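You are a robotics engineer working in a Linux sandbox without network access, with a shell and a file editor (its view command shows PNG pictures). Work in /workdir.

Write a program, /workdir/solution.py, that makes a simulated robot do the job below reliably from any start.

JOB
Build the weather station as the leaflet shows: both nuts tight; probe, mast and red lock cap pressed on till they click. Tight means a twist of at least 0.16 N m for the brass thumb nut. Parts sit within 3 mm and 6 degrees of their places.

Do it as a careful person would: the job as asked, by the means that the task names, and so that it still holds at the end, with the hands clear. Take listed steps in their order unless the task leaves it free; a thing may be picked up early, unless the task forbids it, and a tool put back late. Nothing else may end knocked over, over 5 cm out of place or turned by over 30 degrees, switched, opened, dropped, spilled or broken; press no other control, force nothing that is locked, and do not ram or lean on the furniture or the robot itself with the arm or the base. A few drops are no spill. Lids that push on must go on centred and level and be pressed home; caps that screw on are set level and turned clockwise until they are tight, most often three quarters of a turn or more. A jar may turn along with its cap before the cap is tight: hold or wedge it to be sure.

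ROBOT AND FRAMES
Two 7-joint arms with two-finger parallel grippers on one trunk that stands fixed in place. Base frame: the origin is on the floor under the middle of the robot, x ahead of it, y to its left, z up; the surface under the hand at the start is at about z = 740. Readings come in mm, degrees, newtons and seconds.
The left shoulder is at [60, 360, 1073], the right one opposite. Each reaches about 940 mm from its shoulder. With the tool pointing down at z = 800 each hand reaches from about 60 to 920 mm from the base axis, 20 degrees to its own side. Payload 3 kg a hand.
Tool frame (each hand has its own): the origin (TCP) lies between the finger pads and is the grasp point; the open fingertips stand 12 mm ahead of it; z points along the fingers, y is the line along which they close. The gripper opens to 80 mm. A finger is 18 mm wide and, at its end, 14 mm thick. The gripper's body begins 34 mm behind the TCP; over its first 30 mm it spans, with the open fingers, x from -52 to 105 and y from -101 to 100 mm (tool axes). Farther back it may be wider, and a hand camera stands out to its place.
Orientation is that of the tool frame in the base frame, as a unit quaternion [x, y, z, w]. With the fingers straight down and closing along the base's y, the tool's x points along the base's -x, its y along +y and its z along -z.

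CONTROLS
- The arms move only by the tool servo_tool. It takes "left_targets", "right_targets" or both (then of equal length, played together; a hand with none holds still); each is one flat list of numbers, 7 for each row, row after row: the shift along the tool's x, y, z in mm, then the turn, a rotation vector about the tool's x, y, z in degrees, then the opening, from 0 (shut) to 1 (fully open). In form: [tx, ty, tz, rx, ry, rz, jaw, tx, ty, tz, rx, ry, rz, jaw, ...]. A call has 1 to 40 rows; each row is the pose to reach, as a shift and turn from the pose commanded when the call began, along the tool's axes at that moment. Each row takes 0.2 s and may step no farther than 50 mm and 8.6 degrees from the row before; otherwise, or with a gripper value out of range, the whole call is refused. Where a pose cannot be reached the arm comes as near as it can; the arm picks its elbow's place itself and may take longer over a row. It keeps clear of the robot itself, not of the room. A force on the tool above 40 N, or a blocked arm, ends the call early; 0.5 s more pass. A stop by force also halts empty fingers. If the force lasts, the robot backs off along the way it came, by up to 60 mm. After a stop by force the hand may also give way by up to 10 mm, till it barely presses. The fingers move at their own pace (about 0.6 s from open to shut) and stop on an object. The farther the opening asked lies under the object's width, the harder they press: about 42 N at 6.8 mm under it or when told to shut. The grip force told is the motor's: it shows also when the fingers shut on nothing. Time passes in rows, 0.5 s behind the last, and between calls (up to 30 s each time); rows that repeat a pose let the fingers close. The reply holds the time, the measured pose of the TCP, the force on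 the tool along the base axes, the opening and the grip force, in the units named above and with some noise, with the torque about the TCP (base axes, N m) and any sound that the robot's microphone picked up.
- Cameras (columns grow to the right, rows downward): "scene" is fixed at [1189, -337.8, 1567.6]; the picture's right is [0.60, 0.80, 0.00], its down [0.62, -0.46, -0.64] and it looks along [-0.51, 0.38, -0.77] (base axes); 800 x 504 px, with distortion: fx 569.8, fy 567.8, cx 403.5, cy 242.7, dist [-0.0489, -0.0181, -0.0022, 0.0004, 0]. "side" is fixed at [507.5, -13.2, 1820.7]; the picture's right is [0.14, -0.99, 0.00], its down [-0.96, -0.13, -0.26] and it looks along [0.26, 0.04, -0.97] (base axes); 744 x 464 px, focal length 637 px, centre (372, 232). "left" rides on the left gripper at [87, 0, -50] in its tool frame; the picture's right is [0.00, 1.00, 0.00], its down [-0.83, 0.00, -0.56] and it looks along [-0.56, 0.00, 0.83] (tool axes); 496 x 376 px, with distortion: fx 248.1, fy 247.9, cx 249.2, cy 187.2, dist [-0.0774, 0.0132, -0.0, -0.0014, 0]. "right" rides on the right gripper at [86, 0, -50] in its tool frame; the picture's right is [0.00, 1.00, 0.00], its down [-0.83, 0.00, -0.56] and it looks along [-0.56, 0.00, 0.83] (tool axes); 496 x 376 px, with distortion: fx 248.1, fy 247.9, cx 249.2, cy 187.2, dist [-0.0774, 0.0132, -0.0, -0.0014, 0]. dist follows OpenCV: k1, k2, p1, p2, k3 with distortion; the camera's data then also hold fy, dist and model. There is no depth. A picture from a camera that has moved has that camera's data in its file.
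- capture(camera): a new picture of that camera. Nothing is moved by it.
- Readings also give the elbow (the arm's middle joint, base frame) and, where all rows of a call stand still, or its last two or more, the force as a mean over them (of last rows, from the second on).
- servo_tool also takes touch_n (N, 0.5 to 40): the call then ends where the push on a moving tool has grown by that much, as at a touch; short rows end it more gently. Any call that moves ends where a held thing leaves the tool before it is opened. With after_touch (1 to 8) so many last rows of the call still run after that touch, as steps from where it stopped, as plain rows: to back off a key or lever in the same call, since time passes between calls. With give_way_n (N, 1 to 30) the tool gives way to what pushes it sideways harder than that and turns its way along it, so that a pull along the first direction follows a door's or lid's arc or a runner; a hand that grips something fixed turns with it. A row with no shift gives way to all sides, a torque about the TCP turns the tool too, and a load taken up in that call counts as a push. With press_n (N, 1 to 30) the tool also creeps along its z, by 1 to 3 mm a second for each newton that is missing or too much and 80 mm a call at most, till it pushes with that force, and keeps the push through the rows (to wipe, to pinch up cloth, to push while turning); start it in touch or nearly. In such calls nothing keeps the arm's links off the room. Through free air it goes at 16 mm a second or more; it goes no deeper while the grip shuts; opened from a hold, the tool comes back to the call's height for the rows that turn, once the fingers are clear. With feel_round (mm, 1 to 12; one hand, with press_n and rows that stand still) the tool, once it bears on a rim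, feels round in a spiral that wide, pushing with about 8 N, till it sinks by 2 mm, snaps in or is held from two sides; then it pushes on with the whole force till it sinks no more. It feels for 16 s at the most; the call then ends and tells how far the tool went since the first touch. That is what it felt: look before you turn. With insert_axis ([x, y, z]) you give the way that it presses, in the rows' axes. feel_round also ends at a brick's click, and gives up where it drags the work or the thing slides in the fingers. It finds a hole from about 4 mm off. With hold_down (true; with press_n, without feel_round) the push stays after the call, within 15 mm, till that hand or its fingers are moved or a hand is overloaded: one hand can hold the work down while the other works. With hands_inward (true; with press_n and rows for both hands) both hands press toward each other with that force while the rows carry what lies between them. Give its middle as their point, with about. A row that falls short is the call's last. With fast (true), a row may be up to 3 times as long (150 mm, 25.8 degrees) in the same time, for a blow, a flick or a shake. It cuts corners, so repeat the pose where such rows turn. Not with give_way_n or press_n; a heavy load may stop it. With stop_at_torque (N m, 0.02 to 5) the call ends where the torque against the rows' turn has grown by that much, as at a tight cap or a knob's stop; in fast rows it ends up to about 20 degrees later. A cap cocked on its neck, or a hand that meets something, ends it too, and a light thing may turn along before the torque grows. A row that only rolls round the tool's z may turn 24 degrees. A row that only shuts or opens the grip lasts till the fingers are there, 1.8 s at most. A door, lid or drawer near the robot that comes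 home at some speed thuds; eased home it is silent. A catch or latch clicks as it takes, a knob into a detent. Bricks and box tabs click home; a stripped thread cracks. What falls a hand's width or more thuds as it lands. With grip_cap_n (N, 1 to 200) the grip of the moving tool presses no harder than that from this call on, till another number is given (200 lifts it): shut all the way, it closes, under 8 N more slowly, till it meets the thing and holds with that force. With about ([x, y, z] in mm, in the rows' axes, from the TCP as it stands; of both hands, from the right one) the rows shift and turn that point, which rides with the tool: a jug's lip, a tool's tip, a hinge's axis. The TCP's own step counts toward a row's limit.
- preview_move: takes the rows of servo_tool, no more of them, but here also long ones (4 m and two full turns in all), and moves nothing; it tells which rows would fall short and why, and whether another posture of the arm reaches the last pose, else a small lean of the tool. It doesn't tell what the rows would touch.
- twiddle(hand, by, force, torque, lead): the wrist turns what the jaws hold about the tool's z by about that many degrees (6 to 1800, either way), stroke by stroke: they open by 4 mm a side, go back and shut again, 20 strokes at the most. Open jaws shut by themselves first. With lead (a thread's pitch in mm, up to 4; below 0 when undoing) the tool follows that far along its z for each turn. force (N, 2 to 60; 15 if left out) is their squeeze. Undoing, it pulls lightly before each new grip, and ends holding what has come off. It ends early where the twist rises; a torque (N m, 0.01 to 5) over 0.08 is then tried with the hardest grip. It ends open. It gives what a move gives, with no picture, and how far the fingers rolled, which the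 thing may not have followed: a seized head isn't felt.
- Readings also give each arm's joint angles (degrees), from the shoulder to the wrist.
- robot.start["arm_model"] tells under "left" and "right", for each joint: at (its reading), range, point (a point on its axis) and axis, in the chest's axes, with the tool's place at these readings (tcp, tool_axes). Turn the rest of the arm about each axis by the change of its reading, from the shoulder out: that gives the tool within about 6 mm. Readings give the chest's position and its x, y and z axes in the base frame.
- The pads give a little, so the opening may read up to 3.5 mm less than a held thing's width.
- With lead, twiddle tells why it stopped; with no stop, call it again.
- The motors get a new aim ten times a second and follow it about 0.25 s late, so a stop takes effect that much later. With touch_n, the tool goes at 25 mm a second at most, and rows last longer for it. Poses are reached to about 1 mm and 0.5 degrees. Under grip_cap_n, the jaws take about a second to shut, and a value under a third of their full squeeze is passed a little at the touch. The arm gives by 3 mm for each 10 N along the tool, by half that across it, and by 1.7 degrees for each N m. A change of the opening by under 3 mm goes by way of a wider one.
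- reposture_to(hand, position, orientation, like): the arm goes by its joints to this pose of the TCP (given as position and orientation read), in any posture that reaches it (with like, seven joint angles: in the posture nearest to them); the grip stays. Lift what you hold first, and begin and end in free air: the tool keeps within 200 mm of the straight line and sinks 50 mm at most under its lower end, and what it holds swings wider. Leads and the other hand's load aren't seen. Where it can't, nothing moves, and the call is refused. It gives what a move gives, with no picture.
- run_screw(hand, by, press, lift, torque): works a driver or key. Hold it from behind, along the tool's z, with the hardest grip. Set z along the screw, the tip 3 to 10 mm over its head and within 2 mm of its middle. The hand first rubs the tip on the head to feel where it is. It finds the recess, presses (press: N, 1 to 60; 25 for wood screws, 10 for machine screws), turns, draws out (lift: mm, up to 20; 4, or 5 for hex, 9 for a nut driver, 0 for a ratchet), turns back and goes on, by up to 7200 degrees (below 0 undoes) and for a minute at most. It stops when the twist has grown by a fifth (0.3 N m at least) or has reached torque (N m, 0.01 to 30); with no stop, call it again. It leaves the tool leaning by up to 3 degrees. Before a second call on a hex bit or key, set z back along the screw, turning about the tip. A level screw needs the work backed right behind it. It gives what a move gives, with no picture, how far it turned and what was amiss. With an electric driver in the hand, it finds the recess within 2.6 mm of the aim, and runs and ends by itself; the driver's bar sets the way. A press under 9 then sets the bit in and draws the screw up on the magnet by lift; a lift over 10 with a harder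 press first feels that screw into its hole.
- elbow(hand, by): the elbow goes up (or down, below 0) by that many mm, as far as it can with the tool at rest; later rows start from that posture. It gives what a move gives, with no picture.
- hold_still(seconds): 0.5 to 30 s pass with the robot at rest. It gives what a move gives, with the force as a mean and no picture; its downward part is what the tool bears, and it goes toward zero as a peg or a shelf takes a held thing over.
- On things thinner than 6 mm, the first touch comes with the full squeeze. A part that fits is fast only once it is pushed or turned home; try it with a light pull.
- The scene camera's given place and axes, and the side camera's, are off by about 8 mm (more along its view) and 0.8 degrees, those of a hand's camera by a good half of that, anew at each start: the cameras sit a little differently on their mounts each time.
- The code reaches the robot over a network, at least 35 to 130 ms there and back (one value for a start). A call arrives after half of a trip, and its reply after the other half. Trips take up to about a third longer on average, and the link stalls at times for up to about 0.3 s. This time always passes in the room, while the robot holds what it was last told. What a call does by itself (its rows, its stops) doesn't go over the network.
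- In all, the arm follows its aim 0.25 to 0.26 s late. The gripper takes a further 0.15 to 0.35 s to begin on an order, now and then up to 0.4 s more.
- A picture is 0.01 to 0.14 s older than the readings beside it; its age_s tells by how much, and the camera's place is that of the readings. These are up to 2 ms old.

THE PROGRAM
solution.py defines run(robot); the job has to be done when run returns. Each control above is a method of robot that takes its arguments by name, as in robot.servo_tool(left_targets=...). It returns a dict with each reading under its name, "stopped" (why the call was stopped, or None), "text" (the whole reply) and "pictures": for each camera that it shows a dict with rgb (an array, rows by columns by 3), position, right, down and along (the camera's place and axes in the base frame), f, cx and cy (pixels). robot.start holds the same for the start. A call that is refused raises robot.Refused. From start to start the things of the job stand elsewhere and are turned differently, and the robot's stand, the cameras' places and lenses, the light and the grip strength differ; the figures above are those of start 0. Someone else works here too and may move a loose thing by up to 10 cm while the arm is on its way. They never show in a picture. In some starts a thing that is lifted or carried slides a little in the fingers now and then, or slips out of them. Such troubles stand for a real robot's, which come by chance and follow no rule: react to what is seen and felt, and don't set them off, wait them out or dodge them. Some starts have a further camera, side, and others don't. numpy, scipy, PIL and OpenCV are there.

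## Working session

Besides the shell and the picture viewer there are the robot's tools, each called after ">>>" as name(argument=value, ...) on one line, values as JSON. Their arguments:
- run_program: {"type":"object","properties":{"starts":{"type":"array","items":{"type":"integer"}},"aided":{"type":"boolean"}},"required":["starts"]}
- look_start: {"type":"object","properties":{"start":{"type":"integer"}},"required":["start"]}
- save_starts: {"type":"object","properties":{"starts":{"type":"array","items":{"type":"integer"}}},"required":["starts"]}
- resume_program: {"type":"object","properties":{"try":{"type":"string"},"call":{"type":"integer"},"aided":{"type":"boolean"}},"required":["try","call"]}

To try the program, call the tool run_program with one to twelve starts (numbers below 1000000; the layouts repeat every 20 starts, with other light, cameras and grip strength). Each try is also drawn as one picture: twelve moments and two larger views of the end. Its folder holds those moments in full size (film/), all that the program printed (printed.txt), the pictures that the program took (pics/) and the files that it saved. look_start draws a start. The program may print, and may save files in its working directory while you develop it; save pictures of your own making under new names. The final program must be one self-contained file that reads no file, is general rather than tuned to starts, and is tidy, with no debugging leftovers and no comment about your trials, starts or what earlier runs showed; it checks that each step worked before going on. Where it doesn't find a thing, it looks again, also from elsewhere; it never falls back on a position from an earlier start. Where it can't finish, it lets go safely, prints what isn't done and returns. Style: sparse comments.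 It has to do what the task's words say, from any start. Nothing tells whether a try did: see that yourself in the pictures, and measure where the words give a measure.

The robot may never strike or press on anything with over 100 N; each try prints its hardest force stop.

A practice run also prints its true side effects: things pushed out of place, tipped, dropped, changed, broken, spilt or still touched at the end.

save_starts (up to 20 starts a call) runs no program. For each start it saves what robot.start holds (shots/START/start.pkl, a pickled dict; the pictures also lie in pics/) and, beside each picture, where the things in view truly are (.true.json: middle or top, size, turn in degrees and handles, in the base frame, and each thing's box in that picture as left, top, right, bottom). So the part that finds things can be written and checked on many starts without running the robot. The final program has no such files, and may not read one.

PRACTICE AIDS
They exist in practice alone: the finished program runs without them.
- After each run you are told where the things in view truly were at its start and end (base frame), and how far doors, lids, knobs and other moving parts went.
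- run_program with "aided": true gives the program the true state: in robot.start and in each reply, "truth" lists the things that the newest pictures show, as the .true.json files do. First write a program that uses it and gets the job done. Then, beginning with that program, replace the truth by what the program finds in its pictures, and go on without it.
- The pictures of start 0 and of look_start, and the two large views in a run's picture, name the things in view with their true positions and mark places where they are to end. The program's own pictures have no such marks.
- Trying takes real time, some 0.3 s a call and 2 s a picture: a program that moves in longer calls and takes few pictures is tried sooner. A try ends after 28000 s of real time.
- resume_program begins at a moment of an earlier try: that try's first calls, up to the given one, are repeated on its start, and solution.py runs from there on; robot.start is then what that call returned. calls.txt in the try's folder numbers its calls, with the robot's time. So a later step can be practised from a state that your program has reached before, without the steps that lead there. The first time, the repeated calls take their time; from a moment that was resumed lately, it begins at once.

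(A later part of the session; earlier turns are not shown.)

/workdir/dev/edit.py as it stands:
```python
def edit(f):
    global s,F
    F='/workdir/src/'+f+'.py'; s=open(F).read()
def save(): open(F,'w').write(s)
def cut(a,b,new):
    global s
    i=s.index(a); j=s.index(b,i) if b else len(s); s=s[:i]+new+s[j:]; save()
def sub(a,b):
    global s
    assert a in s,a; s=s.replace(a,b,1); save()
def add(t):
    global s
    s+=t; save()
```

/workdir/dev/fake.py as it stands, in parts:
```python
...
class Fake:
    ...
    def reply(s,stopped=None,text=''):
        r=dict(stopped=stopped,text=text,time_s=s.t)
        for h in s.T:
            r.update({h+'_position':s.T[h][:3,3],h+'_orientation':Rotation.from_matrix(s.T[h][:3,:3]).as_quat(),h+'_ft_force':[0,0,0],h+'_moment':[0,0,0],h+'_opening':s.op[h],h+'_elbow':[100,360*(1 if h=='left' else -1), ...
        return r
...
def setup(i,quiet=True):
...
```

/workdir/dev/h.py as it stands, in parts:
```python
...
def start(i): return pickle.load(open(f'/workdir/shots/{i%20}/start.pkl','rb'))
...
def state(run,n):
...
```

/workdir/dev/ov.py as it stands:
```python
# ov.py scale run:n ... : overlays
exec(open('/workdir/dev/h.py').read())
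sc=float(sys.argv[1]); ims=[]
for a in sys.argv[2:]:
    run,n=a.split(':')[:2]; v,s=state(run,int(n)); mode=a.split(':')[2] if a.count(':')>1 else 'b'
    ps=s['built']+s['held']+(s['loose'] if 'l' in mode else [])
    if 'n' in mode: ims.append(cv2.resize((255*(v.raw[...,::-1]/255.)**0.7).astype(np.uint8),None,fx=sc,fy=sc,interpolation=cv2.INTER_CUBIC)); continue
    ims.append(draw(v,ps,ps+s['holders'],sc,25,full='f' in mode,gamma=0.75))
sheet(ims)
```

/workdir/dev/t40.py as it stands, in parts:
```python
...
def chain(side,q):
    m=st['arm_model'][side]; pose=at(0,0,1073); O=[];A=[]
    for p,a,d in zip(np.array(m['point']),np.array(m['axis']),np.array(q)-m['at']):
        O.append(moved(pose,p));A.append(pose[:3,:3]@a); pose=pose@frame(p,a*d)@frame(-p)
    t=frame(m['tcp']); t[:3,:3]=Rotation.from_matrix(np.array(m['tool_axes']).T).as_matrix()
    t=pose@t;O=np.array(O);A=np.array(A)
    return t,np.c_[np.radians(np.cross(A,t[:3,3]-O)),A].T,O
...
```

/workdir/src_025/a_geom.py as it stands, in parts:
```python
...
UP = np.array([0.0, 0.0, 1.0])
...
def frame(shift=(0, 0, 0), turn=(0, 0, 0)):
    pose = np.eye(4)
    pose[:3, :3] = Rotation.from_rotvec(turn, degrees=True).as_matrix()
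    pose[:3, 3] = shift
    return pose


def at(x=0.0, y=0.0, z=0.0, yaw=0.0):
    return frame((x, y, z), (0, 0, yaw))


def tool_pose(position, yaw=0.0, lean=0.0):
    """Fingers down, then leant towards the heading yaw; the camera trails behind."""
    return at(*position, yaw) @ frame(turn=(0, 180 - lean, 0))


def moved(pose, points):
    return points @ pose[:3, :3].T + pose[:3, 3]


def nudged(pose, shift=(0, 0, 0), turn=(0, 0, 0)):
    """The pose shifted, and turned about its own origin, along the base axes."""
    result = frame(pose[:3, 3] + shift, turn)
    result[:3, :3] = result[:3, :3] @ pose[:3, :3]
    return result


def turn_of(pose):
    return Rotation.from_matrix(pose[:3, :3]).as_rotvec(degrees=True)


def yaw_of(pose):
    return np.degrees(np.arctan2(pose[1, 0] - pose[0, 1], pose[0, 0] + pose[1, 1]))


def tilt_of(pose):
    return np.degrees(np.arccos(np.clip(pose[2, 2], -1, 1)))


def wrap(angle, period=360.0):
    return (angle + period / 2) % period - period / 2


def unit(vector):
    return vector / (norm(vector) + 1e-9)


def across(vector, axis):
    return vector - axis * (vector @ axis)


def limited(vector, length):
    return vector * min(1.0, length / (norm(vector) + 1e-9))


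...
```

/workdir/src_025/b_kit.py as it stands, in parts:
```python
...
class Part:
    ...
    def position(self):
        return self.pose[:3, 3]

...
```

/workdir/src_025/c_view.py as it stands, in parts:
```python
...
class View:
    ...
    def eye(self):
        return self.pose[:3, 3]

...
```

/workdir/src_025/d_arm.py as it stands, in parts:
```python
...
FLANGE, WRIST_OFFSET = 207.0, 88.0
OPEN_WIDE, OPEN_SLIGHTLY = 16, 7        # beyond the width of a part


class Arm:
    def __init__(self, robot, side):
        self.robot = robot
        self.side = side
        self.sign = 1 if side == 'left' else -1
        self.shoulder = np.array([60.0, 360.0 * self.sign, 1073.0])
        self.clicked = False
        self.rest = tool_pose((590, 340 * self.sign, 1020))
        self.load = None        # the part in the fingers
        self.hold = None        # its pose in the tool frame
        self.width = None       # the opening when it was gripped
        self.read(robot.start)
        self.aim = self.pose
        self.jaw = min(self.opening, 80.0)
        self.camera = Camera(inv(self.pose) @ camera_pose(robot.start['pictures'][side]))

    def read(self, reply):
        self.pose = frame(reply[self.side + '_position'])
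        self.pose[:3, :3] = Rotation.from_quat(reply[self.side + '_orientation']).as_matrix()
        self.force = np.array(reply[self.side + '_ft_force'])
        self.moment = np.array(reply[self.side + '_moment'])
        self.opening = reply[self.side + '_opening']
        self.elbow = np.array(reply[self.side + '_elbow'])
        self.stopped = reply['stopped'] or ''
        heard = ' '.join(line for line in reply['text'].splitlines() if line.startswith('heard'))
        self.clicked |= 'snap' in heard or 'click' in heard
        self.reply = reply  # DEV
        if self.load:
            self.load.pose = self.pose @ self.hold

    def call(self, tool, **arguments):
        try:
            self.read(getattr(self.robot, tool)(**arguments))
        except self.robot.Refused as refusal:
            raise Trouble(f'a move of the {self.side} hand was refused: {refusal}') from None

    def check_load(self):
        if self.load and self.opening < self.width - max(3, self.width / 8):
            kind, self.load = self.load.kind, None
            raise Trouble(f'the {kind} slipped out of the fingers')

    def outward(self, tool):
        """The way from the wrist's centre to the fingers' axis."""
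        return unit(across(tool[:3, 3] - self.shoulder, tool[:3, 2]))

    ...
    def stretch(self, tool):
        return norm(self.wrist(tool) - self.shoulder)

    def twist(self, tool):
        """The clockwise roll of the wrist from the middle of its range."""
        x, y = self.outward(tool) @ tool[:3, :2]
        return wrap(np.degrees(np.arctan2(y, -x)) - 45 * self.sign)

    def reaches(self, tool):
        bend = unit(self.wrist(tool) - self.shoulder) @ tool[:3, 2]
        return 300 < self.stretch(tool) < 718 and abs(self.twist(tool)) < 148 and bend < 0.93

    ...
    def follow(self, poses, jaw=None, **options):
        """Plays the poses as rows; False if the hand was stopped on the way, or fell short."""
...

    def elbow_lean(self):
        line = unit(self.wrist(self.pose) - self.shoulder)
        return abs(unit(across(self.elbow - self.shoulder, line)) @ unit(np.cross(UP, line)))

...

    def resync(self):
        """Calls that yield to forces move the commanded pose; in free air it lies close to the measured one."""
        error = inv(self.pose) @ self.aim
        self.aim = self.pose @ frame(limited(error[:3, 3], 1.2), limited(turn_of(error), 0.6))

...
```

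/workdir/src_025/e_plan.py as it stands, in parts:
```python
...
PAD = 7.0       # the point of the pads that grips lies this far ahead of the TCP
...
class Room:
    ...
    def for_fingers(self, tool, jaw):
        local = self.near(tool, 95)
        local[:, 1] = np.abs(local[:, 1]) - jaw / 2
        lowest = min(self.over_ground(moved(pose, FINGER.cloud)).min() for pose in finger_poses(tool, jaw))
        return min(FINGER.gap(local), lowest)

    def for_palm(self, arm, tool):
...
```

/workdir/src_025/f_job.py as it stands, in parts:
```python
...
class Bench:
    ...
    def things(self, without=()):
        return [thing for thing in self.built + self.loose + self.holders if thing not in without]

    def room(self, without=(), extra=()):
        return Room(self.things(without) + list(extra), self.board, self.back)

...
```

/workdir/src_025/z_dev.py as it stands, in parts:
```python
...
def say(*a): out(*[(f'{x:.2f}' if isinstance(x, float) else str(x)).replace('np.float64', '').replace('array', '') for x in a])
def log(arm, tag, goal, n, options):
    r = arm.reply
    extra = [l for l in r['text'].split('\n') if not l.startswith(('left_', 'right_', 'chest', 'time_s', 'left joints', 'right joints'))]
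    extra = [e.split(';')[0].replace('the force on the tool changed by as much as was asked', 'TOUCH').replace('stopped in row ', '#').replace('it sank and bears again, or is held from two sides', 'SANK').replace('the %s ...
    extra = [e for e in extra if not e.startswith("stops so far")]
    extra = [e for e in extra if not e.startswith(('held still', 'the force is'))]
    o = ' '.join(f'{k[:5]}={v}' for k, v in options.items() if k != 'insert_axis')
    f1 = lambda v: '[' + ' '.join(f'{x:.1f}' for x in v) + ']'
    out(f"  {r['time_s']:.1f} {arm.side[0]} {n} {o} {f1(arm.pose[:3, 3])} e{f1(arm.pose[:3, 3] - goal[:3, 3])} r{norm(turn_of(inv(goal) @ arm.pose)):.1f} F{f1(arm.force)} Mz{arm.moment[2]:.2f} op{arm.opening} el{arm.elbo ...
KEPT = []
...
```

```bash
cd /workdir; cat dev/h.py dev/fake.py dev/t17.py; sed -n 30,60p dev/t23.py; python3 dev/ov.py 1.5 025_start3:74:lf 025_start4:108:lf 025_start6:17:lf 025_start8:129:lf
```

```text
import os; os.environ["OMP_NUM_THREADS"]=os.environ["OPENBLAS_NUM_THREADS"]="1"
import sys,json,glob,pickle,os,time
import numpy as np,cv2
np.set_printoptions(precision=2,suppress=True,linewidth=200)
for _f in sorted(glob.glob('/workdir/src/*.py')): exec(compile(open(_f).read(),_f,'exec'))
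def loadpic(f):
    d=json.load(open(f[:-4]+'.json')); d['rgb']=cv2.imread(f)[...,::-1].copy(); return d
def start(i): return pickle.load(open(f'/workdir/shots/{i%20}/start.pkl','rb'))
def truth(i):
    out=[]
    for f in sorted(glob.glob(f'/workdir/shots/{i%20}/pics/*.true.json')):
        for t in json.load(open(f))['things']:
            if not any(t['name']==o['name'] and t['centre']==o['centre'] for o in out): out.append(t)
    return out
KIND={'station foot':('foot',69.5),'louvre plate':('plate',8),'shield roof':('roof',6),'rotor bearing':('bearing',3),'rotor hub':('hub',6),'wind cup':('cup',6),'humidity probe':('probe',16),'brass thumb nut':('nut',6),'rotor mast':('mast',30),'lock cap':('cap',12)}
def true_parts(i):
    out=[]
    for t in truth(i):
        if t['name'] not in KIND: continue
        k,h=KIND[t['name']]; T=at(*t['centre'],t['yaw'])@at(0,0,-h)
        if k=='foot': T[2,3]=749
        if k=='cup': T=T@at(-29,-3,0)@frame(turn=(0,2,0))
        out.append(Part(k,T))
    return out
def cams(i):
    s=start(i); out={}
    for h in ('left','right'):
        T=frame(s[h+'_position']); T[:3,:3]=Rotation.from_quat(s[h+'_orientation']).as_matrix()
        out[h]=Camera(inv(T)@camera_pose(s['pictures'][h]))
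    return out
def views(run,cam,opening=80):
    out={}
    for f in sorted(glob.glob(f'/workdir/runs/{run}/pics/*.png')):
        n=os.path.basename(f)[:-4]; h=n.split('_')[1]
        if h in cam:
            p=loadpic(f); v=View(p,cam[h],camera_pose(p)@inv(cam[h].mount),opening); v.raw=p['rgb']; v.hand=h; v.name=n; out[n]=v
    return out
def draw(v,parts,things=(),sc=4,pad=12,full=False,gamma=0.6,extra=None):
    P=[v.outline(p,things)[0] for p in parts]+([extra] if extra is not None else [])
    uv=v.project(np.vstack(P))
    if full or len(uv)==0: lo,hi=np.zeros(2,int),v.size
    else: lo=np.maximum(uv.min(0)-pad,0).astype(int); hi=np.minimum(uv.max(0)+pad,v.size).astype(int)
    im=cv2.resize(v.raw[lo[1]:hi[1],lo[0]:hi[0],::-1],None,fx=sc,fy=sc,interpolation=cv2.INTER_CUBIC)
    im=(255*(im/255.)**gamma).astype(np.uint8)
    for p in (uv-lo+.5)*sc-.5: cv2.circle(im,tuple(np.round(p*16).astype(int).tolist()),int(10+2*sc),(0,255,0),-1,cv2.LINE_AA,4)
    return im
def sheet(ims,out='/tmp/a.png',W=1600):
    x=y=h=0; pos=[]
    for i in ims:
        if x+i.shape[1]>W: x=0;y+=h+2;h=0
        pos.append((x,y)); x+=i.shape[1]+2; h=max(h,i.shape[0])
    o=np.zeros((y+h,max(p[0]+i.shape[1] for p,i in zip(pos,ims)),3),np.uint8)
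    for (x,y),i in zip(pos,ims): o[y:y+i.shape[0],x:x+i.shape[1]]=i
    cv2.imwrite(out,o)
def cal0():
    X=pickle.load(open('/workdir/dev/X.pkl','rb')); c=cams(0)
    for h in c: c[h].correct(np.array([X[h+str(i)] for i in range(6)]+[0.5,0.5,0]))
    return c
KIT=[('foot',0,0)]+[('plate',-175,y) for y in (-120,-30,60)]+[('plate',-340,y) for y in (-120,-30)]+[('roof',-340,60),('nut',-35,-120),('nut',35,-120),('probe',125,55),('mast',190,55),('bearing',125,-25),('hub',200,-30),('cap',150,-120)]+[('cup',300,y) for y in (-115,-30,55)]
def kit_parts(i):
    T=[p for p in true_parts(i) if p.kind!='cup']; F=[p for p in T if p.kind=='foot'][0].pose
    A=np.array([min(([x,y,0] for k,x,y in KIT if k==p.kind),key=lambda q:norm(moved(F,np.array(q,float))[:2]-p.position[:2])) for p in T],float); B=np.array([p.position for p in T])
    x=least_squares(lambda x:(moved(at(x[0],x[1],0,x[2]),A)-B)[:,:2].ravel(),[*F[:2,3],yaw_of(F)]).x
    return [Part(k,at(x[0],x[1],749,x[2])@at(a,b,HOLDER_HEIGHT.get(k,0))@frame(turn=(0,2*(k=='cup'),0))) for k,a,b in KIT]
def state(run,n):
    s=pickle.load(open(f'/workdir/runs/{run}/state{n:03d}.pkl','rb'))
    fs=[f for f in sorted(glob.glob(f'/workdir/runs/{run}/pics/*.png'),key=lambda f:int(os.path.basename(f).split('_')[0])) if int(os.path.basename(f).split('_')[0])>0 and 'scene' not in f and 'side' not in f]
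    p=loadpic(fs[n-1]); c=Camera(s['mount']); c.correct(s['fix']); c.grey=s['grey']
    v=View(p,c,s['given']@inv(s['mount']),s['opening']); v.raw=p['rgb']; v.file=fs[n-1]
    s['built']=[Part(*x) for x in s['built']]; s['loose']=[Part(*x) for x in s['loose']]; s['holders']=[Part('holder',T,HOLDERS[k]) for k,T in s['holders']]
    s['held']=[Part(s['load'][0],v.tool@s['load'][1])] if s['load'] else []
    return v,s
from h import *
class Fake:
    class Refused(Exception): pass
    def __init__(s,i):
        s.start=start(i); s.T={}; s.op={}; s.t=0; s.worst=(99,''); s.rows=0
        for h in ('left','right'):
            T=frame(s.start[h+'_position']); T[:3,:3]=Rotation.from_quat(s.start[h+'_orientation']).as_matrix(); s.T[h]=T; s.op[h]=80
    def reply(s,stopped=None,text=''):
        r=dict(stopped=stopped,text=text,time_s=s.t)
        for h in s.T:
            r.update({h+'_position':s.T[h][:3,3],h+'_orientation':Rotation.from_matrix(s.T[h][:3,:3]).as_quat(),h+'_ft_force':[0,0,0],h+'_moment':[0,0,0],h+'_opening':s.op[h],h+'_elbow':[100,360*(1 if h=='left' else -1),1400]})
        return r
    def elbow(s,**k): return s.reply()
    def servo_tool(s,left_targets=None,right_targets=None,**o):
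        h='left' if left_targets else 'right'; R=np.reshape(left_targets or right_targets,(-1,7)); T0=s.T[h]; prev=np.eye(4); arm=getattr(s.b,h)
        for r in R:
            F=frame(r[:3],r[3:6]); d=inv(prev)@F; prev=F; tn=turn_of(d)
            assert norm(d[:3,3])<=50 and (norm(tn)<=8.6 or (norm(tn[:2])<.01 and norm(tn)<=24)),(r,d)
            s.T[h]=T0@F; s.t+=.2
            if not arm.reaches(s.T[h]): s.unreach+=1
            if s.check and len(R)>5 and not o:
                room=s.b.room([arm.load]); c=min(room.for_palm(arm,s.T[h]),room.for_fingers(s.T[h],s.op[h]),room.for_part(arm.load,s.T[h]@arm.hold) if arm.load else 99)
                s.worst=min(s.worst,(round(c,1),h,s.T[h][:3,3].round().tolist()))
        s.t+=.6; j=R[-1,6]*80
        s.op[h]=max(j,s.width[h]) if j<20 else j
        if 'stop_at_torque' in o:
            s.strokes+=1
            if s.strokes>16: return s.reply('the torque grew')
        return s.reply(None,'heard: snap' if 'press_n' in o or o.get('touch_n',0)>15 else '')
def setup(i,quiet=True):
    global say,log
    r=Fake(i); b=Builder(r); r.b=b; r.width={'left':0,'right':0}; r.strokes=0; r.unreach=0; r.check=True; P=kit_parts(i)
    b.built=[P[0]]; b.loose=P[1:]; b.holders=[holder_of(p) for p in P if p.kind in HOLDERS]; b.back=max(p.cloud()[:,0].max() for p in P)+60; b.board=P[0].pose@at(0,-35)
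    b.survey=lambda:0; b.track=lambda *a,**k:True; b.track_station=lambda *a,**k:True; b.check_hold=lambda *a:0
    def confirm(arm,part,seat): arm.shift(50*UP,step=20); part.pose=seat(); r.strokes=0; r.width['left']=22; return True
    b.confirm=confirm
    c=b.close_on
    def close_on(g,p): r.width[g.arm.side]=g.width; c(g,p)
    b.close_on=close_on
    for a in b.arms: a.look=lambda:None
    return r,b
import h as _h
_h.log=lambda *a:0
from fake import *
import h
msgs=[]
h.say=lambda *a: msgs.append(' '.join(f'{x:.0f}' if isinstance(x,float) else str(x) for x in a)) if a[0] in('direct','TROUBLE','handover','aside') else 0
h.hunt=h.fit=h.likeness=lambda *a,**k:0
kinds=sys.argv[1].split(','); N=int(sys.argv[2]); rng=np.random.default_rng(int(sys.argv[3]) if len(sys.argv)>3 else 0)
r,b=setup(0); r.check=False
class V: pose=np.eye(4)
for a in b.arms: a.look=lambda:V
b.search=lambda *a:0
mount=b.mount; done=set()
def test(kind,base,places,entry):
    if kind in kinds and kind not in done:
        done.add(kind)
        part=min((p for p in b.loose if p.kind==kind),key=lambda p:norm(p.position-base.position)); home=part.pose
        others=[p for p in b.loose if p.kind==kind and p is not part]
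        for p in others: b.loose.remove(p); b.holders.append(p)
        for n in range(N):
            rests=resting_poses(kind); k=n%len(rests)
            while True:
                s=rng.uniform(); xy=(home[:2,3]*s+b.built[0].position[:2]*(1-s))+rng.normal(0,45,2)
                part.pose=at(*xy,749,rng.uniform(0,360))@rests[k]; part.pose=tidy_pose(part)
                if not overlaps(part,b.things([part])) and b.room([part]).for_part(part,nudged(part.pose,.5*UP))>0.2 and xy[0]<890 and xy[0]>615: break
            t=time.time(); r.check=True; r.worst=(99,''); r.unreach=0; msgs.clear(); p0=part.middle
            try:
                mount(kind,base,places,entry); q=b.built.pop(); b.loose.append(q)
            except Stuck as e: msgs.append('STUCK '+str(e)); b.left.load=b.right.load=None
            print(kind,k,p0[:2].round(),[m for i,m in enumerate(msgs) if i+1==len(msgs) or not msgs[i+1].startswith('aside')][:3],'worst',r.worst[0],r.worst[-1],'unreach',r.unreach,'cpu',round(time.time()-t),flush=True)
            r.check=False
        part.pose=home
        for p in others: b.loose.append(p); b.holders.remove(p)
        if done==set(kinds): sys.exit()
    return mount(kind,base,places,entry)
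b.mount=test
for k in b.build(): pass
            k,part=sample(b,s,rng); b.loose.append(part)
            P=Planner(b.arms,part,s['seats'],b.room(),b.room([part]))
            if not next(P.any_grasps(),None) and not P.direct(3): bad.append((int(k),*(part.middle[:2]-b.built[0].position[:2]).round().astype(int).tolist())); fails.append((i,part.pose))
            b.loose.remove(part)
        print(i,s['kind'],len(bad),'of',N,bad,round(time.time()-t),flush=True)
    pickle.dump(fails,open(f'/tmp/fails{sys.argv[1]}.pkl','wb'))
```

View /tmp/a.png

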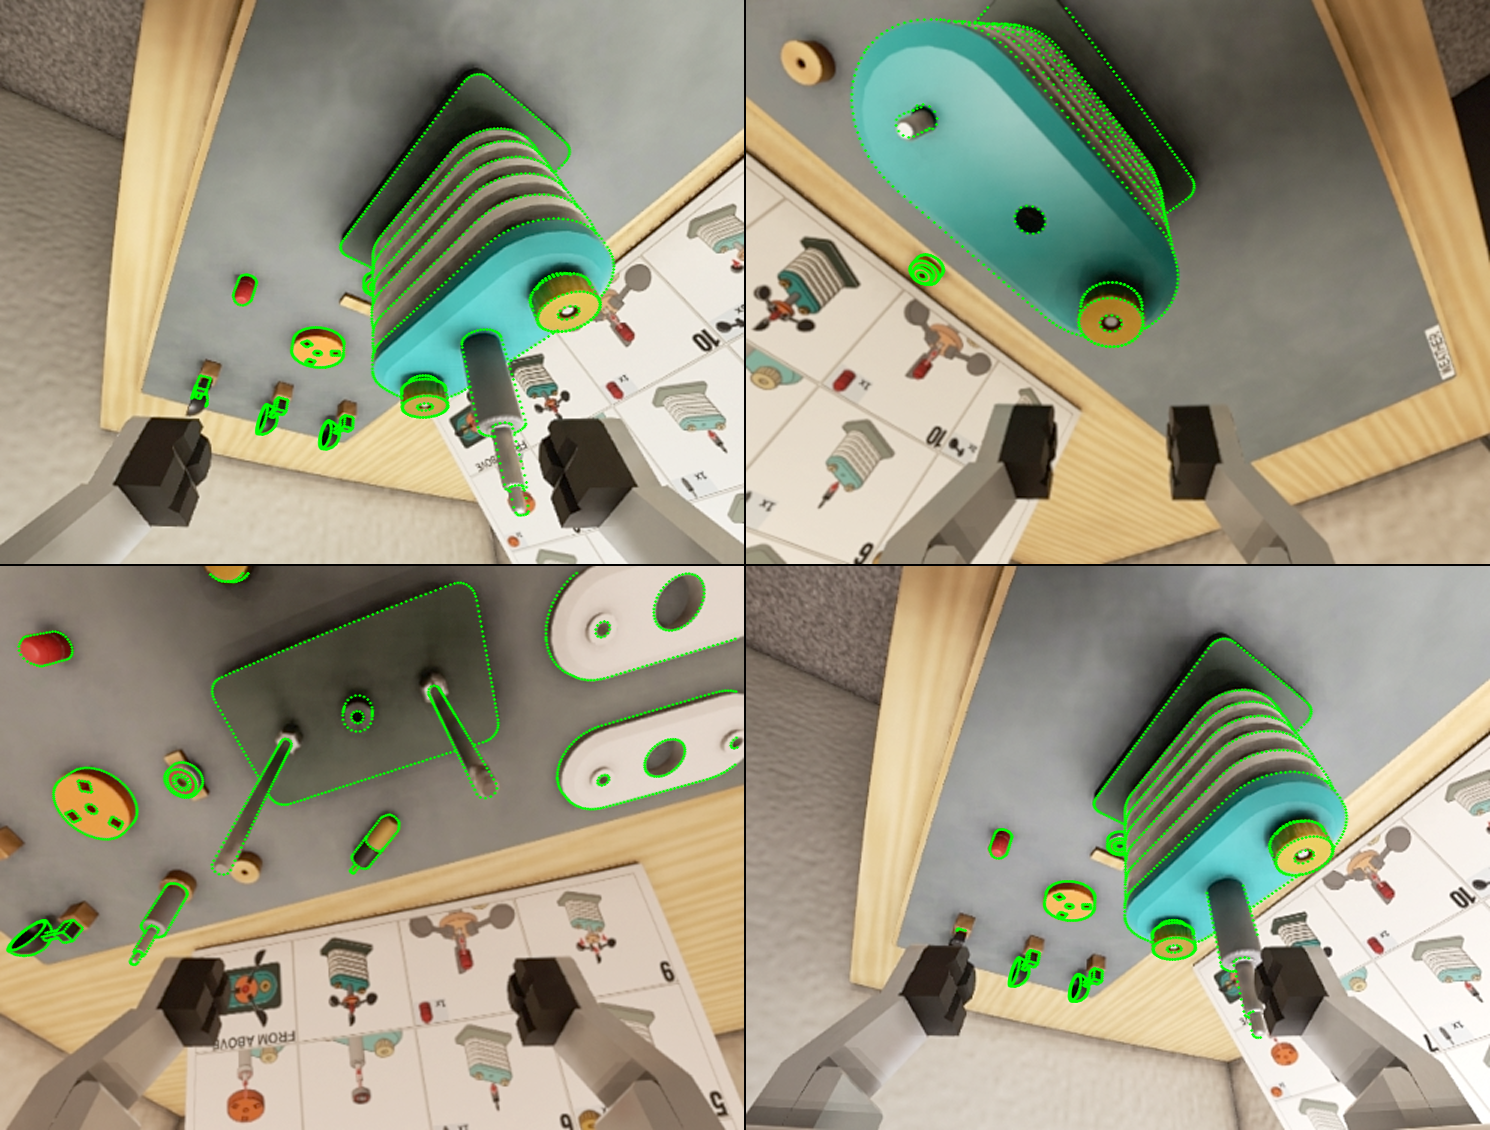

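```bash
cd /workdir; grep -A400 "^DROP nut" runs/025_start4/log.txt | grep -m8 "^search\|^close\|^threaded\|^SKIP" | cut -c1-200; cat > dev/t41.py <<'E'
from fake import *
import h
def restore(run,n,kind,pose=None):
    v,s=state(run,n); r,b=setup(0); b.built=s['built']; b.loose=s['loose']; b.holders=s['holders']; b.board=s['board']; b.back=s['back']
    return r,b,[p for p in b.loose if p.kind==kind][-1]
if __name__=='__main__':
    r,b,p=restore('025_start3',74,'bearing'); p.pose=at(757.5,-45.2,748.7,yaw_of(b.board))
    print([(x.kind,x.position.round()) for x in b.things()])
    before,after=b.room(),b.room([p])
    for lean in (0,15,30):
      for yaw in range(0,360,30):
        t=tool_pose(p.position+[0,0,4.5],yaw,lean)@at(z=-PAD); t=nudged(t,3*UP)
        print(lean,yaw,[ (a.reaches(t),round(a.stretch(t))) for a in b.arms],'fing',round(after.for_fingers(t,22),1),round(after.for_fingers(t,38),1),'palm',[round(after.for_palm(b.right,nudged(t,u*UP))) for u in (0,28,50,80,115)])
E
cd dev; python3 t41.py
```

```text
search nut [754.7   40.48 874.82] 0.26 [915.12  44.42 745.66]
threaded 0.00 [753.68  81.47 880.53] 1.39
close nut 0.26 [914.98  44.33 745.66] [ 0. -0. -1.]
search nut [757.12  82.31 747.98] 0.31 [914.47  44.8  745.66]
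close nut 0.29 [914.47  44.48 745.66] [-0. -0. -1.]
SKIP there is no way to grip the nut
search mast [753.17  41.95 886.84] 0.16 [695.96  52.41 756.85]
threaded 0.00 [752.97  42.   884.92] 1.11
[('foot', array([755.,  51., 749.])), ('probe', array([755.,  51., 777.])), ('plate', array([755.,  51., 779.])), ('plate', array([754.,  51., 796.])), ('plate', array([755.,  51., 813.])), ('plate', array([754.,  51., 830.])), ('plate', array([755.,  51., 847.])), ('roof', array([755.,  51., 863.])), ('nut', array([757.,  93., 875.])), ('nut', array([753.,   9., 875.])), ('mast', array([755.,  51., 875.])), ('cap', array([662., -99., 749.])), ('cup', array([ 836., -252.,  767.])), ('cup', array([ 751., -251.,  767.])), ('hub', array([ 751., -151.,  749.])), ('cup', array([ 662., -250.,  767.])), ('bearing', array([758., -45., 749.])), ('holder', array([ 836., -141.,  761.])), ('holder', array([757., -75., 755.])), ('holder', array([ 836., -252.,  767.])), ('holder', array([ 751., -251.,  767.])), ('holder', array([ 662., -250.,  767.])), ('holder', array([837., -76., 763.]))]
0 0 [(np.False_, 726), (np.True_, 685)] fing -5.5 -6.2 palm [-28, -27, -28, -16, -10]
0 30 [(np.False_, 726), (np.True_, 685)] fing -3.5 -7.0 palm [-28, -28, -25, -11, 16]
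0 60 [(np.False_, 726), (np.True_, 685)] fing 1.4 -1.4 palm [-12, -10, -10, 3, 24]
0 90 [(np.False_, 726), (np.True_, 685)] fing 2.5 2.5 palm [-15, -14, -16, -1, 27]
0 120 [(np.False_, 726), (np.True_, 685)] fing 0.0 -3.1 palm [-13, -14, -13, 0, 23]
0 150 [(np.False_, 726), (np.True_, 685)] fing -3.8 -6.5 palm [-22, -23, -19, -2, 20]
0 180 [(np.False_, 726), (np.True_, 685)] fing -5.5 -6.2 palm [-28, -27, -28, -16, -10]
0 210 [(np.False_, 726), (np.True_, 685)] fing -3.5 -7.0 palm [-28, -28, -25, -11, 16]
0 240 [(np.False_, 726), (np.False_, 685)] fing 1.4 -1.4 palm [-12, -8, -4, 3, 24]
0 270 [(np.False_, 726), (np.False_, 685)] fing 2.5 2.5 palm [-15, -14, -14, -15, -12]
0 300 [(np.False_, 726), (np.True_, 685)] fing 0.0 -3.1 palm [-12, -8, -7, 2, 22]
0 330 [(np.False_, 726), (np.True_, 685)] fing -3.8 -6.5 palm [-22, -23, -19, -2, 20]
15 0 [(np.True_, 686), (np.True_, 643)] fing -5.8 -5.8 palm [-28, -28, -25, -14, -10]
15 30 [(np.True_, 703), (np.True_, 639)] fing -2.6 -7.0 palm [-11, -11, -11, 3, 27]
15 60 [(np.False_, 729), (np.True_, 648)] fing 0.3 -1.6 palm [-3, -4, -3, 10, 30]
15 90 [(np.False_, 755), (np.True_, 667)] fing 0.3 0.3 palm [-3, -4, -3, 12, 30]
15 120 [(np.False_, 775), (np.True_, 693)] fing -0.3 -3.1 palm [-4, -5, -3, 11, 30]
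15 150 [(np.False_, 782), (np.False_, 718)] fing -3.8 -6.5 palm [-3, -3, -3, 6, 29]
15 180 [(np.False_, 775), (np.False_, 736)] fing -4.5 -6.2 palm [-28, -28, -26, -12, -8]
15 210 [(np.False_, 755), (np.False_, 741)] fing -5.4 -6.8 palm [-28, -28, -28, -15, -5]
15 240 [(np.False_, 729), (np.False_, 731)] fing 0.3 -2.2 palm [-30, -28, -22, -5, 14]
15 270 [(np.True_, 703), (np.False_, 709)] fing 0.3 0.3 palm [-34, -21, -13, -14, -13]
15 300 [(np.True_, 686), (np.True_, 683)] fing -0.5 -3.7 palm [-33, -25, -18, -3, 12]
15 330 [(np.True_, 679), (np.True_, 658)] fing -5.0 -6.5 palm [-28, -28, -27, -15, -1]
30 0 [(np.True_, 657), (np.True_, 614)] fing -5.5 -5.8 palm [-9, -24, -25, -11, -3]
30 30 [(np.True_, 688), (np.True_, 608)] fing -2.6 -7.0 palm [-9, -4, 0, 8, 30]
30 60 [(np.False_, 737), (np.True_, 621)] fing -1.3 -1.3 palm [-9, 4, 7, 21, 30]
30 90 [(np.False_, 789), (np.True_, 656)] fing -1.3 -1.3 palm [-9, 5, 11, 28, 30]
30 120 [(np.False_, 828), (np.True_, 706)] fing -1.3 -2.5 palm [-9, 5, 8, 24, 30]
30 150 [(np.False_, 842), (np.False_, 756)] fing -3.8 -6.4 palm [-9, 6, 7, 12, 30]
30 180 [(np.False_, 827), (np.False_, 791)] fing -4.3 -6.2 palm [-9, -18, -17, -3, 0]
30 210 [(np.False_, 788), (np.False_, 800)] fing -4.9 -6.2 palm [-9, -28, -28, -26, -21]
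30 240 [(np.False_, 736), (np.False_, 781)] fing -5.6 -5.1 palm [-9, -28, -28, -21, 2]
30 270 [(np.True_, 688), (np.False_, 738)] fing -1.3 -1.3 palm [-9, -50, -39, -24, -14]
30 300 [(np.True_, 657), (np.True_, 686)] fing -3.3 -4.4 palm [-9, -28, -28, -18, -2]
30 330 [(np.True_, 648), (np.True_, 640)] fing -5.1 -5.1 palm [-9, -28, -28, -26, -23]
```

```bash
cd /workdir; cat > dev/t42.py <<'E'
exec(open('/workdir/dev/t40.py').read().split('rng=')[0])
D=[]
for side,q0,q1,el in rows:
    t,J,O=chain(side,q1)
    if tilt_of(t)<160: D.append((side,q1,t,O))
print(len(D))
for lift in (0,100,200,300):
    E=[]
    for side,q,t,O in D:
        sg=1 if side=='left' else -1; S=np.array([60,360*sg,1073.]); o=unit(across(t[:3,3]-S-lift*UP,t[:3,2])); W=t[:3,3]-207*t[:3,2]-88*o
        x,y=o@t[:3,:2]; tw=wrap(np.degrees(np.arctan2(y,-x))-45*sg)
        E.append((abs(wrap(tw+sg*(q[6]+45))),norm(W-O[4]),norm(W-S)-norm(O[4]-S)))
    E=np.array(E); print(lift,'twist',np.percentile(E[:,0],[50,90,100]),'wrist',np.percentile(E[:,1],[50,90,100]),'stretch',np.percentile(E[:,2],[0,10,50,90,100]))
E
python3 dev/t42.py; grep -A12 "^survey" runs/025_start4/log.txt | tail -9 | cut -c1-150
```

```text
3011
163
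0 twist [17.9 48.  84.8] wrist [ 27.4  71.6 118.7] stretch [-57.2 -26.4  -4.3  -0.7   0.1]
100 twist [14.5 38.2 69. ] wrist [22.3 57.7 99.7] stretch [-55.7 -25.2  -4.2  -0.7   0.2]
200 twist [11.3 29.1 56.6] wrist [17.4 44.2 83.4] stretch [-50.9 -21.7  -3.7  -0.6   3.1]
300 twist [ 9.6 20.5 68.5] wrist [14.7 31.3 99. ] stretch [-43.2 -17.2  -2.4   0.    9.7]
  81.8 r 4  [589.7 -338.9 1020.0] e[-0.3 1.1 0.0] r0.2 F[-0.1 -0.2 -0.2] Mz-0.03 op79.9 el-359 q-8,0,10,126,-0,54,3
  84.9 l 8  [787.5 83.3 1021.5] e[2.4 1.2 1.5] r0.1 F[-0.5 -0.5 -0.3] Mz-0.04 op29.8 el254 q21,51,0,48,-0,81,21
  87.6 l 7  [784.1 84.2 921.7] e[-1.0 2.1 1.7] r0.1 F[-0.7 -0.3 -0.4] Mz0.00 op29.8 el251 q21,52,0,60,-0,67,21
  pic 11 left drift 0.32
track foot 1 [(0.63), (0.63)] [-0.24 -0.04  0.  ] -0.06
  91.0 l 3 touch=8 [787.0 82.4 864.6] e[1.9 0.9 0.1] r0.1 F[-0.7 0.1 0.3] Mz-0.02 op29.8 el251 q21,58,0,60,-0,63,21
  92.6 l 3  [786.9 82.1 864.7] e[1.8 0.6 0.2] r0.0 F[-0.1 -1.1 0.0] Mz0.09 op5.9 el251 q21,58,0,60,-0,63,21
  93.7 l 3  [785.2 81.6 869.2] e[0.1 0.1 -5.3] r0.9 F[-0.2 -0.7 -11.3] Mz-0.03 op5.9 el247 q21,57,-0,60,-1,64,22
  95.1 l 4  [754.3 80.5 874.1] e[-0.8 -1.0 -0.4] r0.3 F[0.3 -0.4 -11.2] Mz-0.02 op5.9 el251 q22,49,0,73,-0,58,22
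```

```bash
cd /workdir; cat > /tmp/e1.py <<'E'
exec(open('/workdir/dev/edit.py').read())
edit('d_arm')
sub('''OPEN_WIDE, OPEN_SLIGHTLY = 16, 7        # beyond the width of a part

''','''OPEN_WIDE, OPEN_SLIGHTLY = 16, 7        # beyond the width of a part
ELBOW_ROOM = {'left': 460, 'right': 410}    # how far out the elbows may go, short of the walls


class Linkage:
    """An arm's joints. The servo turns them as little as it can for each step, which is foreseen here."""

    def __init__(self, start, side, tool):
        model, chest = start['arm_model'][side], frame(start['chest position'])
        chest[:3, :3] = np.transpose(start['chest axes'])
        self.side, self.tool = side, tool
        self.zero, self.ranges = np.array(model['at']), np.array(model['range'])
        self.points, self.axes = moved(chest, np.array(model['point'])), np.array(model['axis']) @ chest[:3, :3].T

    def chain(self, angles):
        """The tool's pose, its motion for a degree of each joint, and the joints' places."""
        turns = Rotation.from_rotvec(self.axes * (angles - self.zero)[:, None], degrees=True).as_matrix()
        pose, points, axes = np.eye(4), self.points.copy(), self.axes.copy()
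        for i, turn in enumerate(turns):
            points[i], axes[i] = moved(pose, points[i]), pose[:3, :3] @ axes[i]
            pose[:3, :3] = pose[:3, :3] @ turn
            pose[:3, 3] = points[i] - pose[:3, :3] @ self.points[i]
        tool = pose @ self.tool
        return tool, np.c_[np.radians(np.cross(axes, tool[:3, 3] - points)), axes].T, points

    def towards(self, angles, goal, swivel=0.0):
        """The angles after a short step to the goal, with the elbow swung aside by about swivel."""
        for swing in (swivel / 2, swivel / 2, 0, 0) if swivel else (0, 0):
            tool, rates, _ = self.chain(angles)
            left, sizes, right = np.linalg.svd(rates)
            miss = np.r_[(goal - tool)[:3, 3], turn_of(goal @ inv(tool))]
            step = (miss @ left * sizes / (sizes ** 2 + 0.03)) @ right[:6]
            angles = angles + limited(step, 25) + swing * right[6] * np.sign(right[6, 2] - right[6, 0])
        return angles

    def strain(self, angles):
        """Up to 1 is comfortable; at 2 the elbow is about to touch the wall, or a joint its stop."""
        shoulder, _, _, elbow, wrist, _, _ = self.chain(angles)[2]
        aside = abs((elbow - shoulder) @ unit(np.cross(UP, wrist - shoulder)))
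        slack = np.abs(self.ranges - self.ranges.mean(1, keepdims=True))[:, 0] - np.abs(angles - self.ranges.mean(1))
        return max(aside / 80, 2 - (ELBOW_ROOM[self.side] - abs(elbow[1])) / 35, 2 - slack.min() / 12)

    def strains(self, angles, poses):
        return [self.strain(posture) for posture in itertools.accumulate(poses, self.towards, initial=angles)]

''')
sub('''        self.aim = self.pose
        self.jaw = min''','''        self.aim = self.pose
        self.linkage = Linkage(robot.start, side, self.pose)
        self.jaw = min''')
sub('''        self.elbow = np.array(reply[self.side + '_elbow'])
''','''        self.angles = np.array(reply[self.side + '_joint angles'])
''')
cut('    def elbow_lean(self):','    def resync','''    def ease(self, poses):
        """Swings the elbow aside, with the hand at rest, if that lessens the strain on the way ahead."""
        postures = [self.linkage.towards(self.angles, self.aim, swivel) for swivel in (0, -22, -11, 11, 22)]
        strains = [max(self.linkage.strains(posture, poses)) for posture in postures]
        if min(strains) > strains[0] - 0.12:
            return False
        before = self.angles
        self.call('reposture_to', hand=self.side, like=postures[np.argmin(strains)].tolist(),
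                  position=self.aim[:3, 3].tolist(), orientation=Rotation.from_matrix(self.aim[:3, :3]).as_quat().tolist())
        log(self, 'ease', self.aim, 0, {'ease': np.round(strains, 2), 'like': postures[np.argmin(strains)].round()})  # DEV
        self.check_load()
        return norm(self.angles - before) > 5 and not self.stopped

    def cross(self, poses, jaw):
        """Follows a long way in stages, easing the posture in between; False if it does not get through."""
        while poses:
            now, *strains = self.linkage.strains(self.angles, poses)
            if max(strains[:4]) > 1 and self.ease(poses[:4]):
                continue
            allowed = np.clip(max(strains[:4]), 1.15, max(2, now + 0.05))
            count = next((i for i, strain in enumerate(strains) if strain > allowed), len(poses))
            if not count: say('STRAIN', now, np.round(strains, 1), self.angles)  # DEV
            if not count or not self.follow(poses[:count], jaw):
                return False
            poses = poses[count:]
        return True

''')
sub('''        return unit(across(tool[:3, 3] - self.shoulder, tool[:3, 2]))''','''        return unit(across(tool[:3, 3] - self.shoulder - 150 * UP, tool[:3, 2]))''')
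sub('''        bend = unit(self.wrist(tool) - self.shoulder) @ tool[:3, 2]
        return 300 < self.stretch(tool) < 718 and abs(self.twist(tool)) < 148 and bend < 0.93''','''        reach = self.wrist(tool) - self.shoulder
        return (300 < norm(reach) < 718 and unit(reach) @ tool[:3, 2] < 0.93 and abs(self.twist(tool)) < 148
                and reach[1] * self.sign < ELBOW_ROOM[self.side] - 330)''')
edit('z_dev')
sub("el{arm.elbow[1]:.0f}","el{r[arm.side + '_elbow'][1]:.0f}")
E
python3 /tmp/e1.py
cat > /tmp/e2.py <<'E'
s=open('/workdir/dev/fake.py').read()
s=s.replace('''s.T[h]=T; s.op[h]=80
''','''s.T[h]=T; s.op[h]=80
        s.q={h:np.array(s.start[h+'_joint angles']) for h in s.T}; s.L={h:Linkage(s.start,h,s.T[h]) for h in s.T}; s.eases=0; s.calls=0; s.strain=(0,)
''')
s=s.replace('''h+'_elbow':[100,360*(1 if h=='left' else -1),1400]})''','''h+'_joint angles':s.q[h]})''')
s=s.replace('''    def elbow(s,**k): return s.reply()
''','''    def reposture_to(s,hand,like,**k): s.q[hand]=np.array(like); s.eases+=1; s.t+=1.5; return s.reply()
''')
s=s.replace('''            s.T[h]=T0@F; s.t+=.2
''','''            s.T[h]=T0@F; s.t+=.2; s.q[h]=s.L[h].towards(s.q[h],s.T[h]); s.strain=max(s.strain,(round(s.L[h].strain(s.q[h]),2),h,s.q[h].round().tolist()))
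''')
s=s.replace("s.t+=.6;","s.t+=.6; s.calls+=1;")
open('/workdir/dev/fake.py','w').write(s)
E
python3 /tmp/e2.py; cat dev/t9.py; cd dev; time python3 t9.py 0 | tail -30
```

```text
from fake import *
import h
msgs=[]
h.say=lambda *a: msgs.append(' '.join(f'{x:.0f}' if isinstance(x,float) else str(x) for x in a)) if a[0] in('direct','TROUBLE','handover','aside') else 0
for i in map(int,sys.argv[1].split(',')):
    r,b=setup(i); t=time.time(); t0=0; x0=b.built[0].position.copy()
    for kind in b.build():
        if len(sys.argv)>2 or r.worst[0]<3 or r.unreach: print('  ',kind,msgs,'sim',round(r.t-t0),'worst',r.worst,'unreach',r.unreach)
        msgs.clear(); t0=r.t; r.worst=(99,''); r.unreach=0
    b.stand_clear(); print(i,'sim',round(r.t),'cpu',round(time.time()-t),'drawn',b.built[0].position-x0)
0 sim 565 cpu 72 drawn [-32.  -0.   0.]
real	1m14.483s
user	1m11.667s
sys	0m0.283s
```

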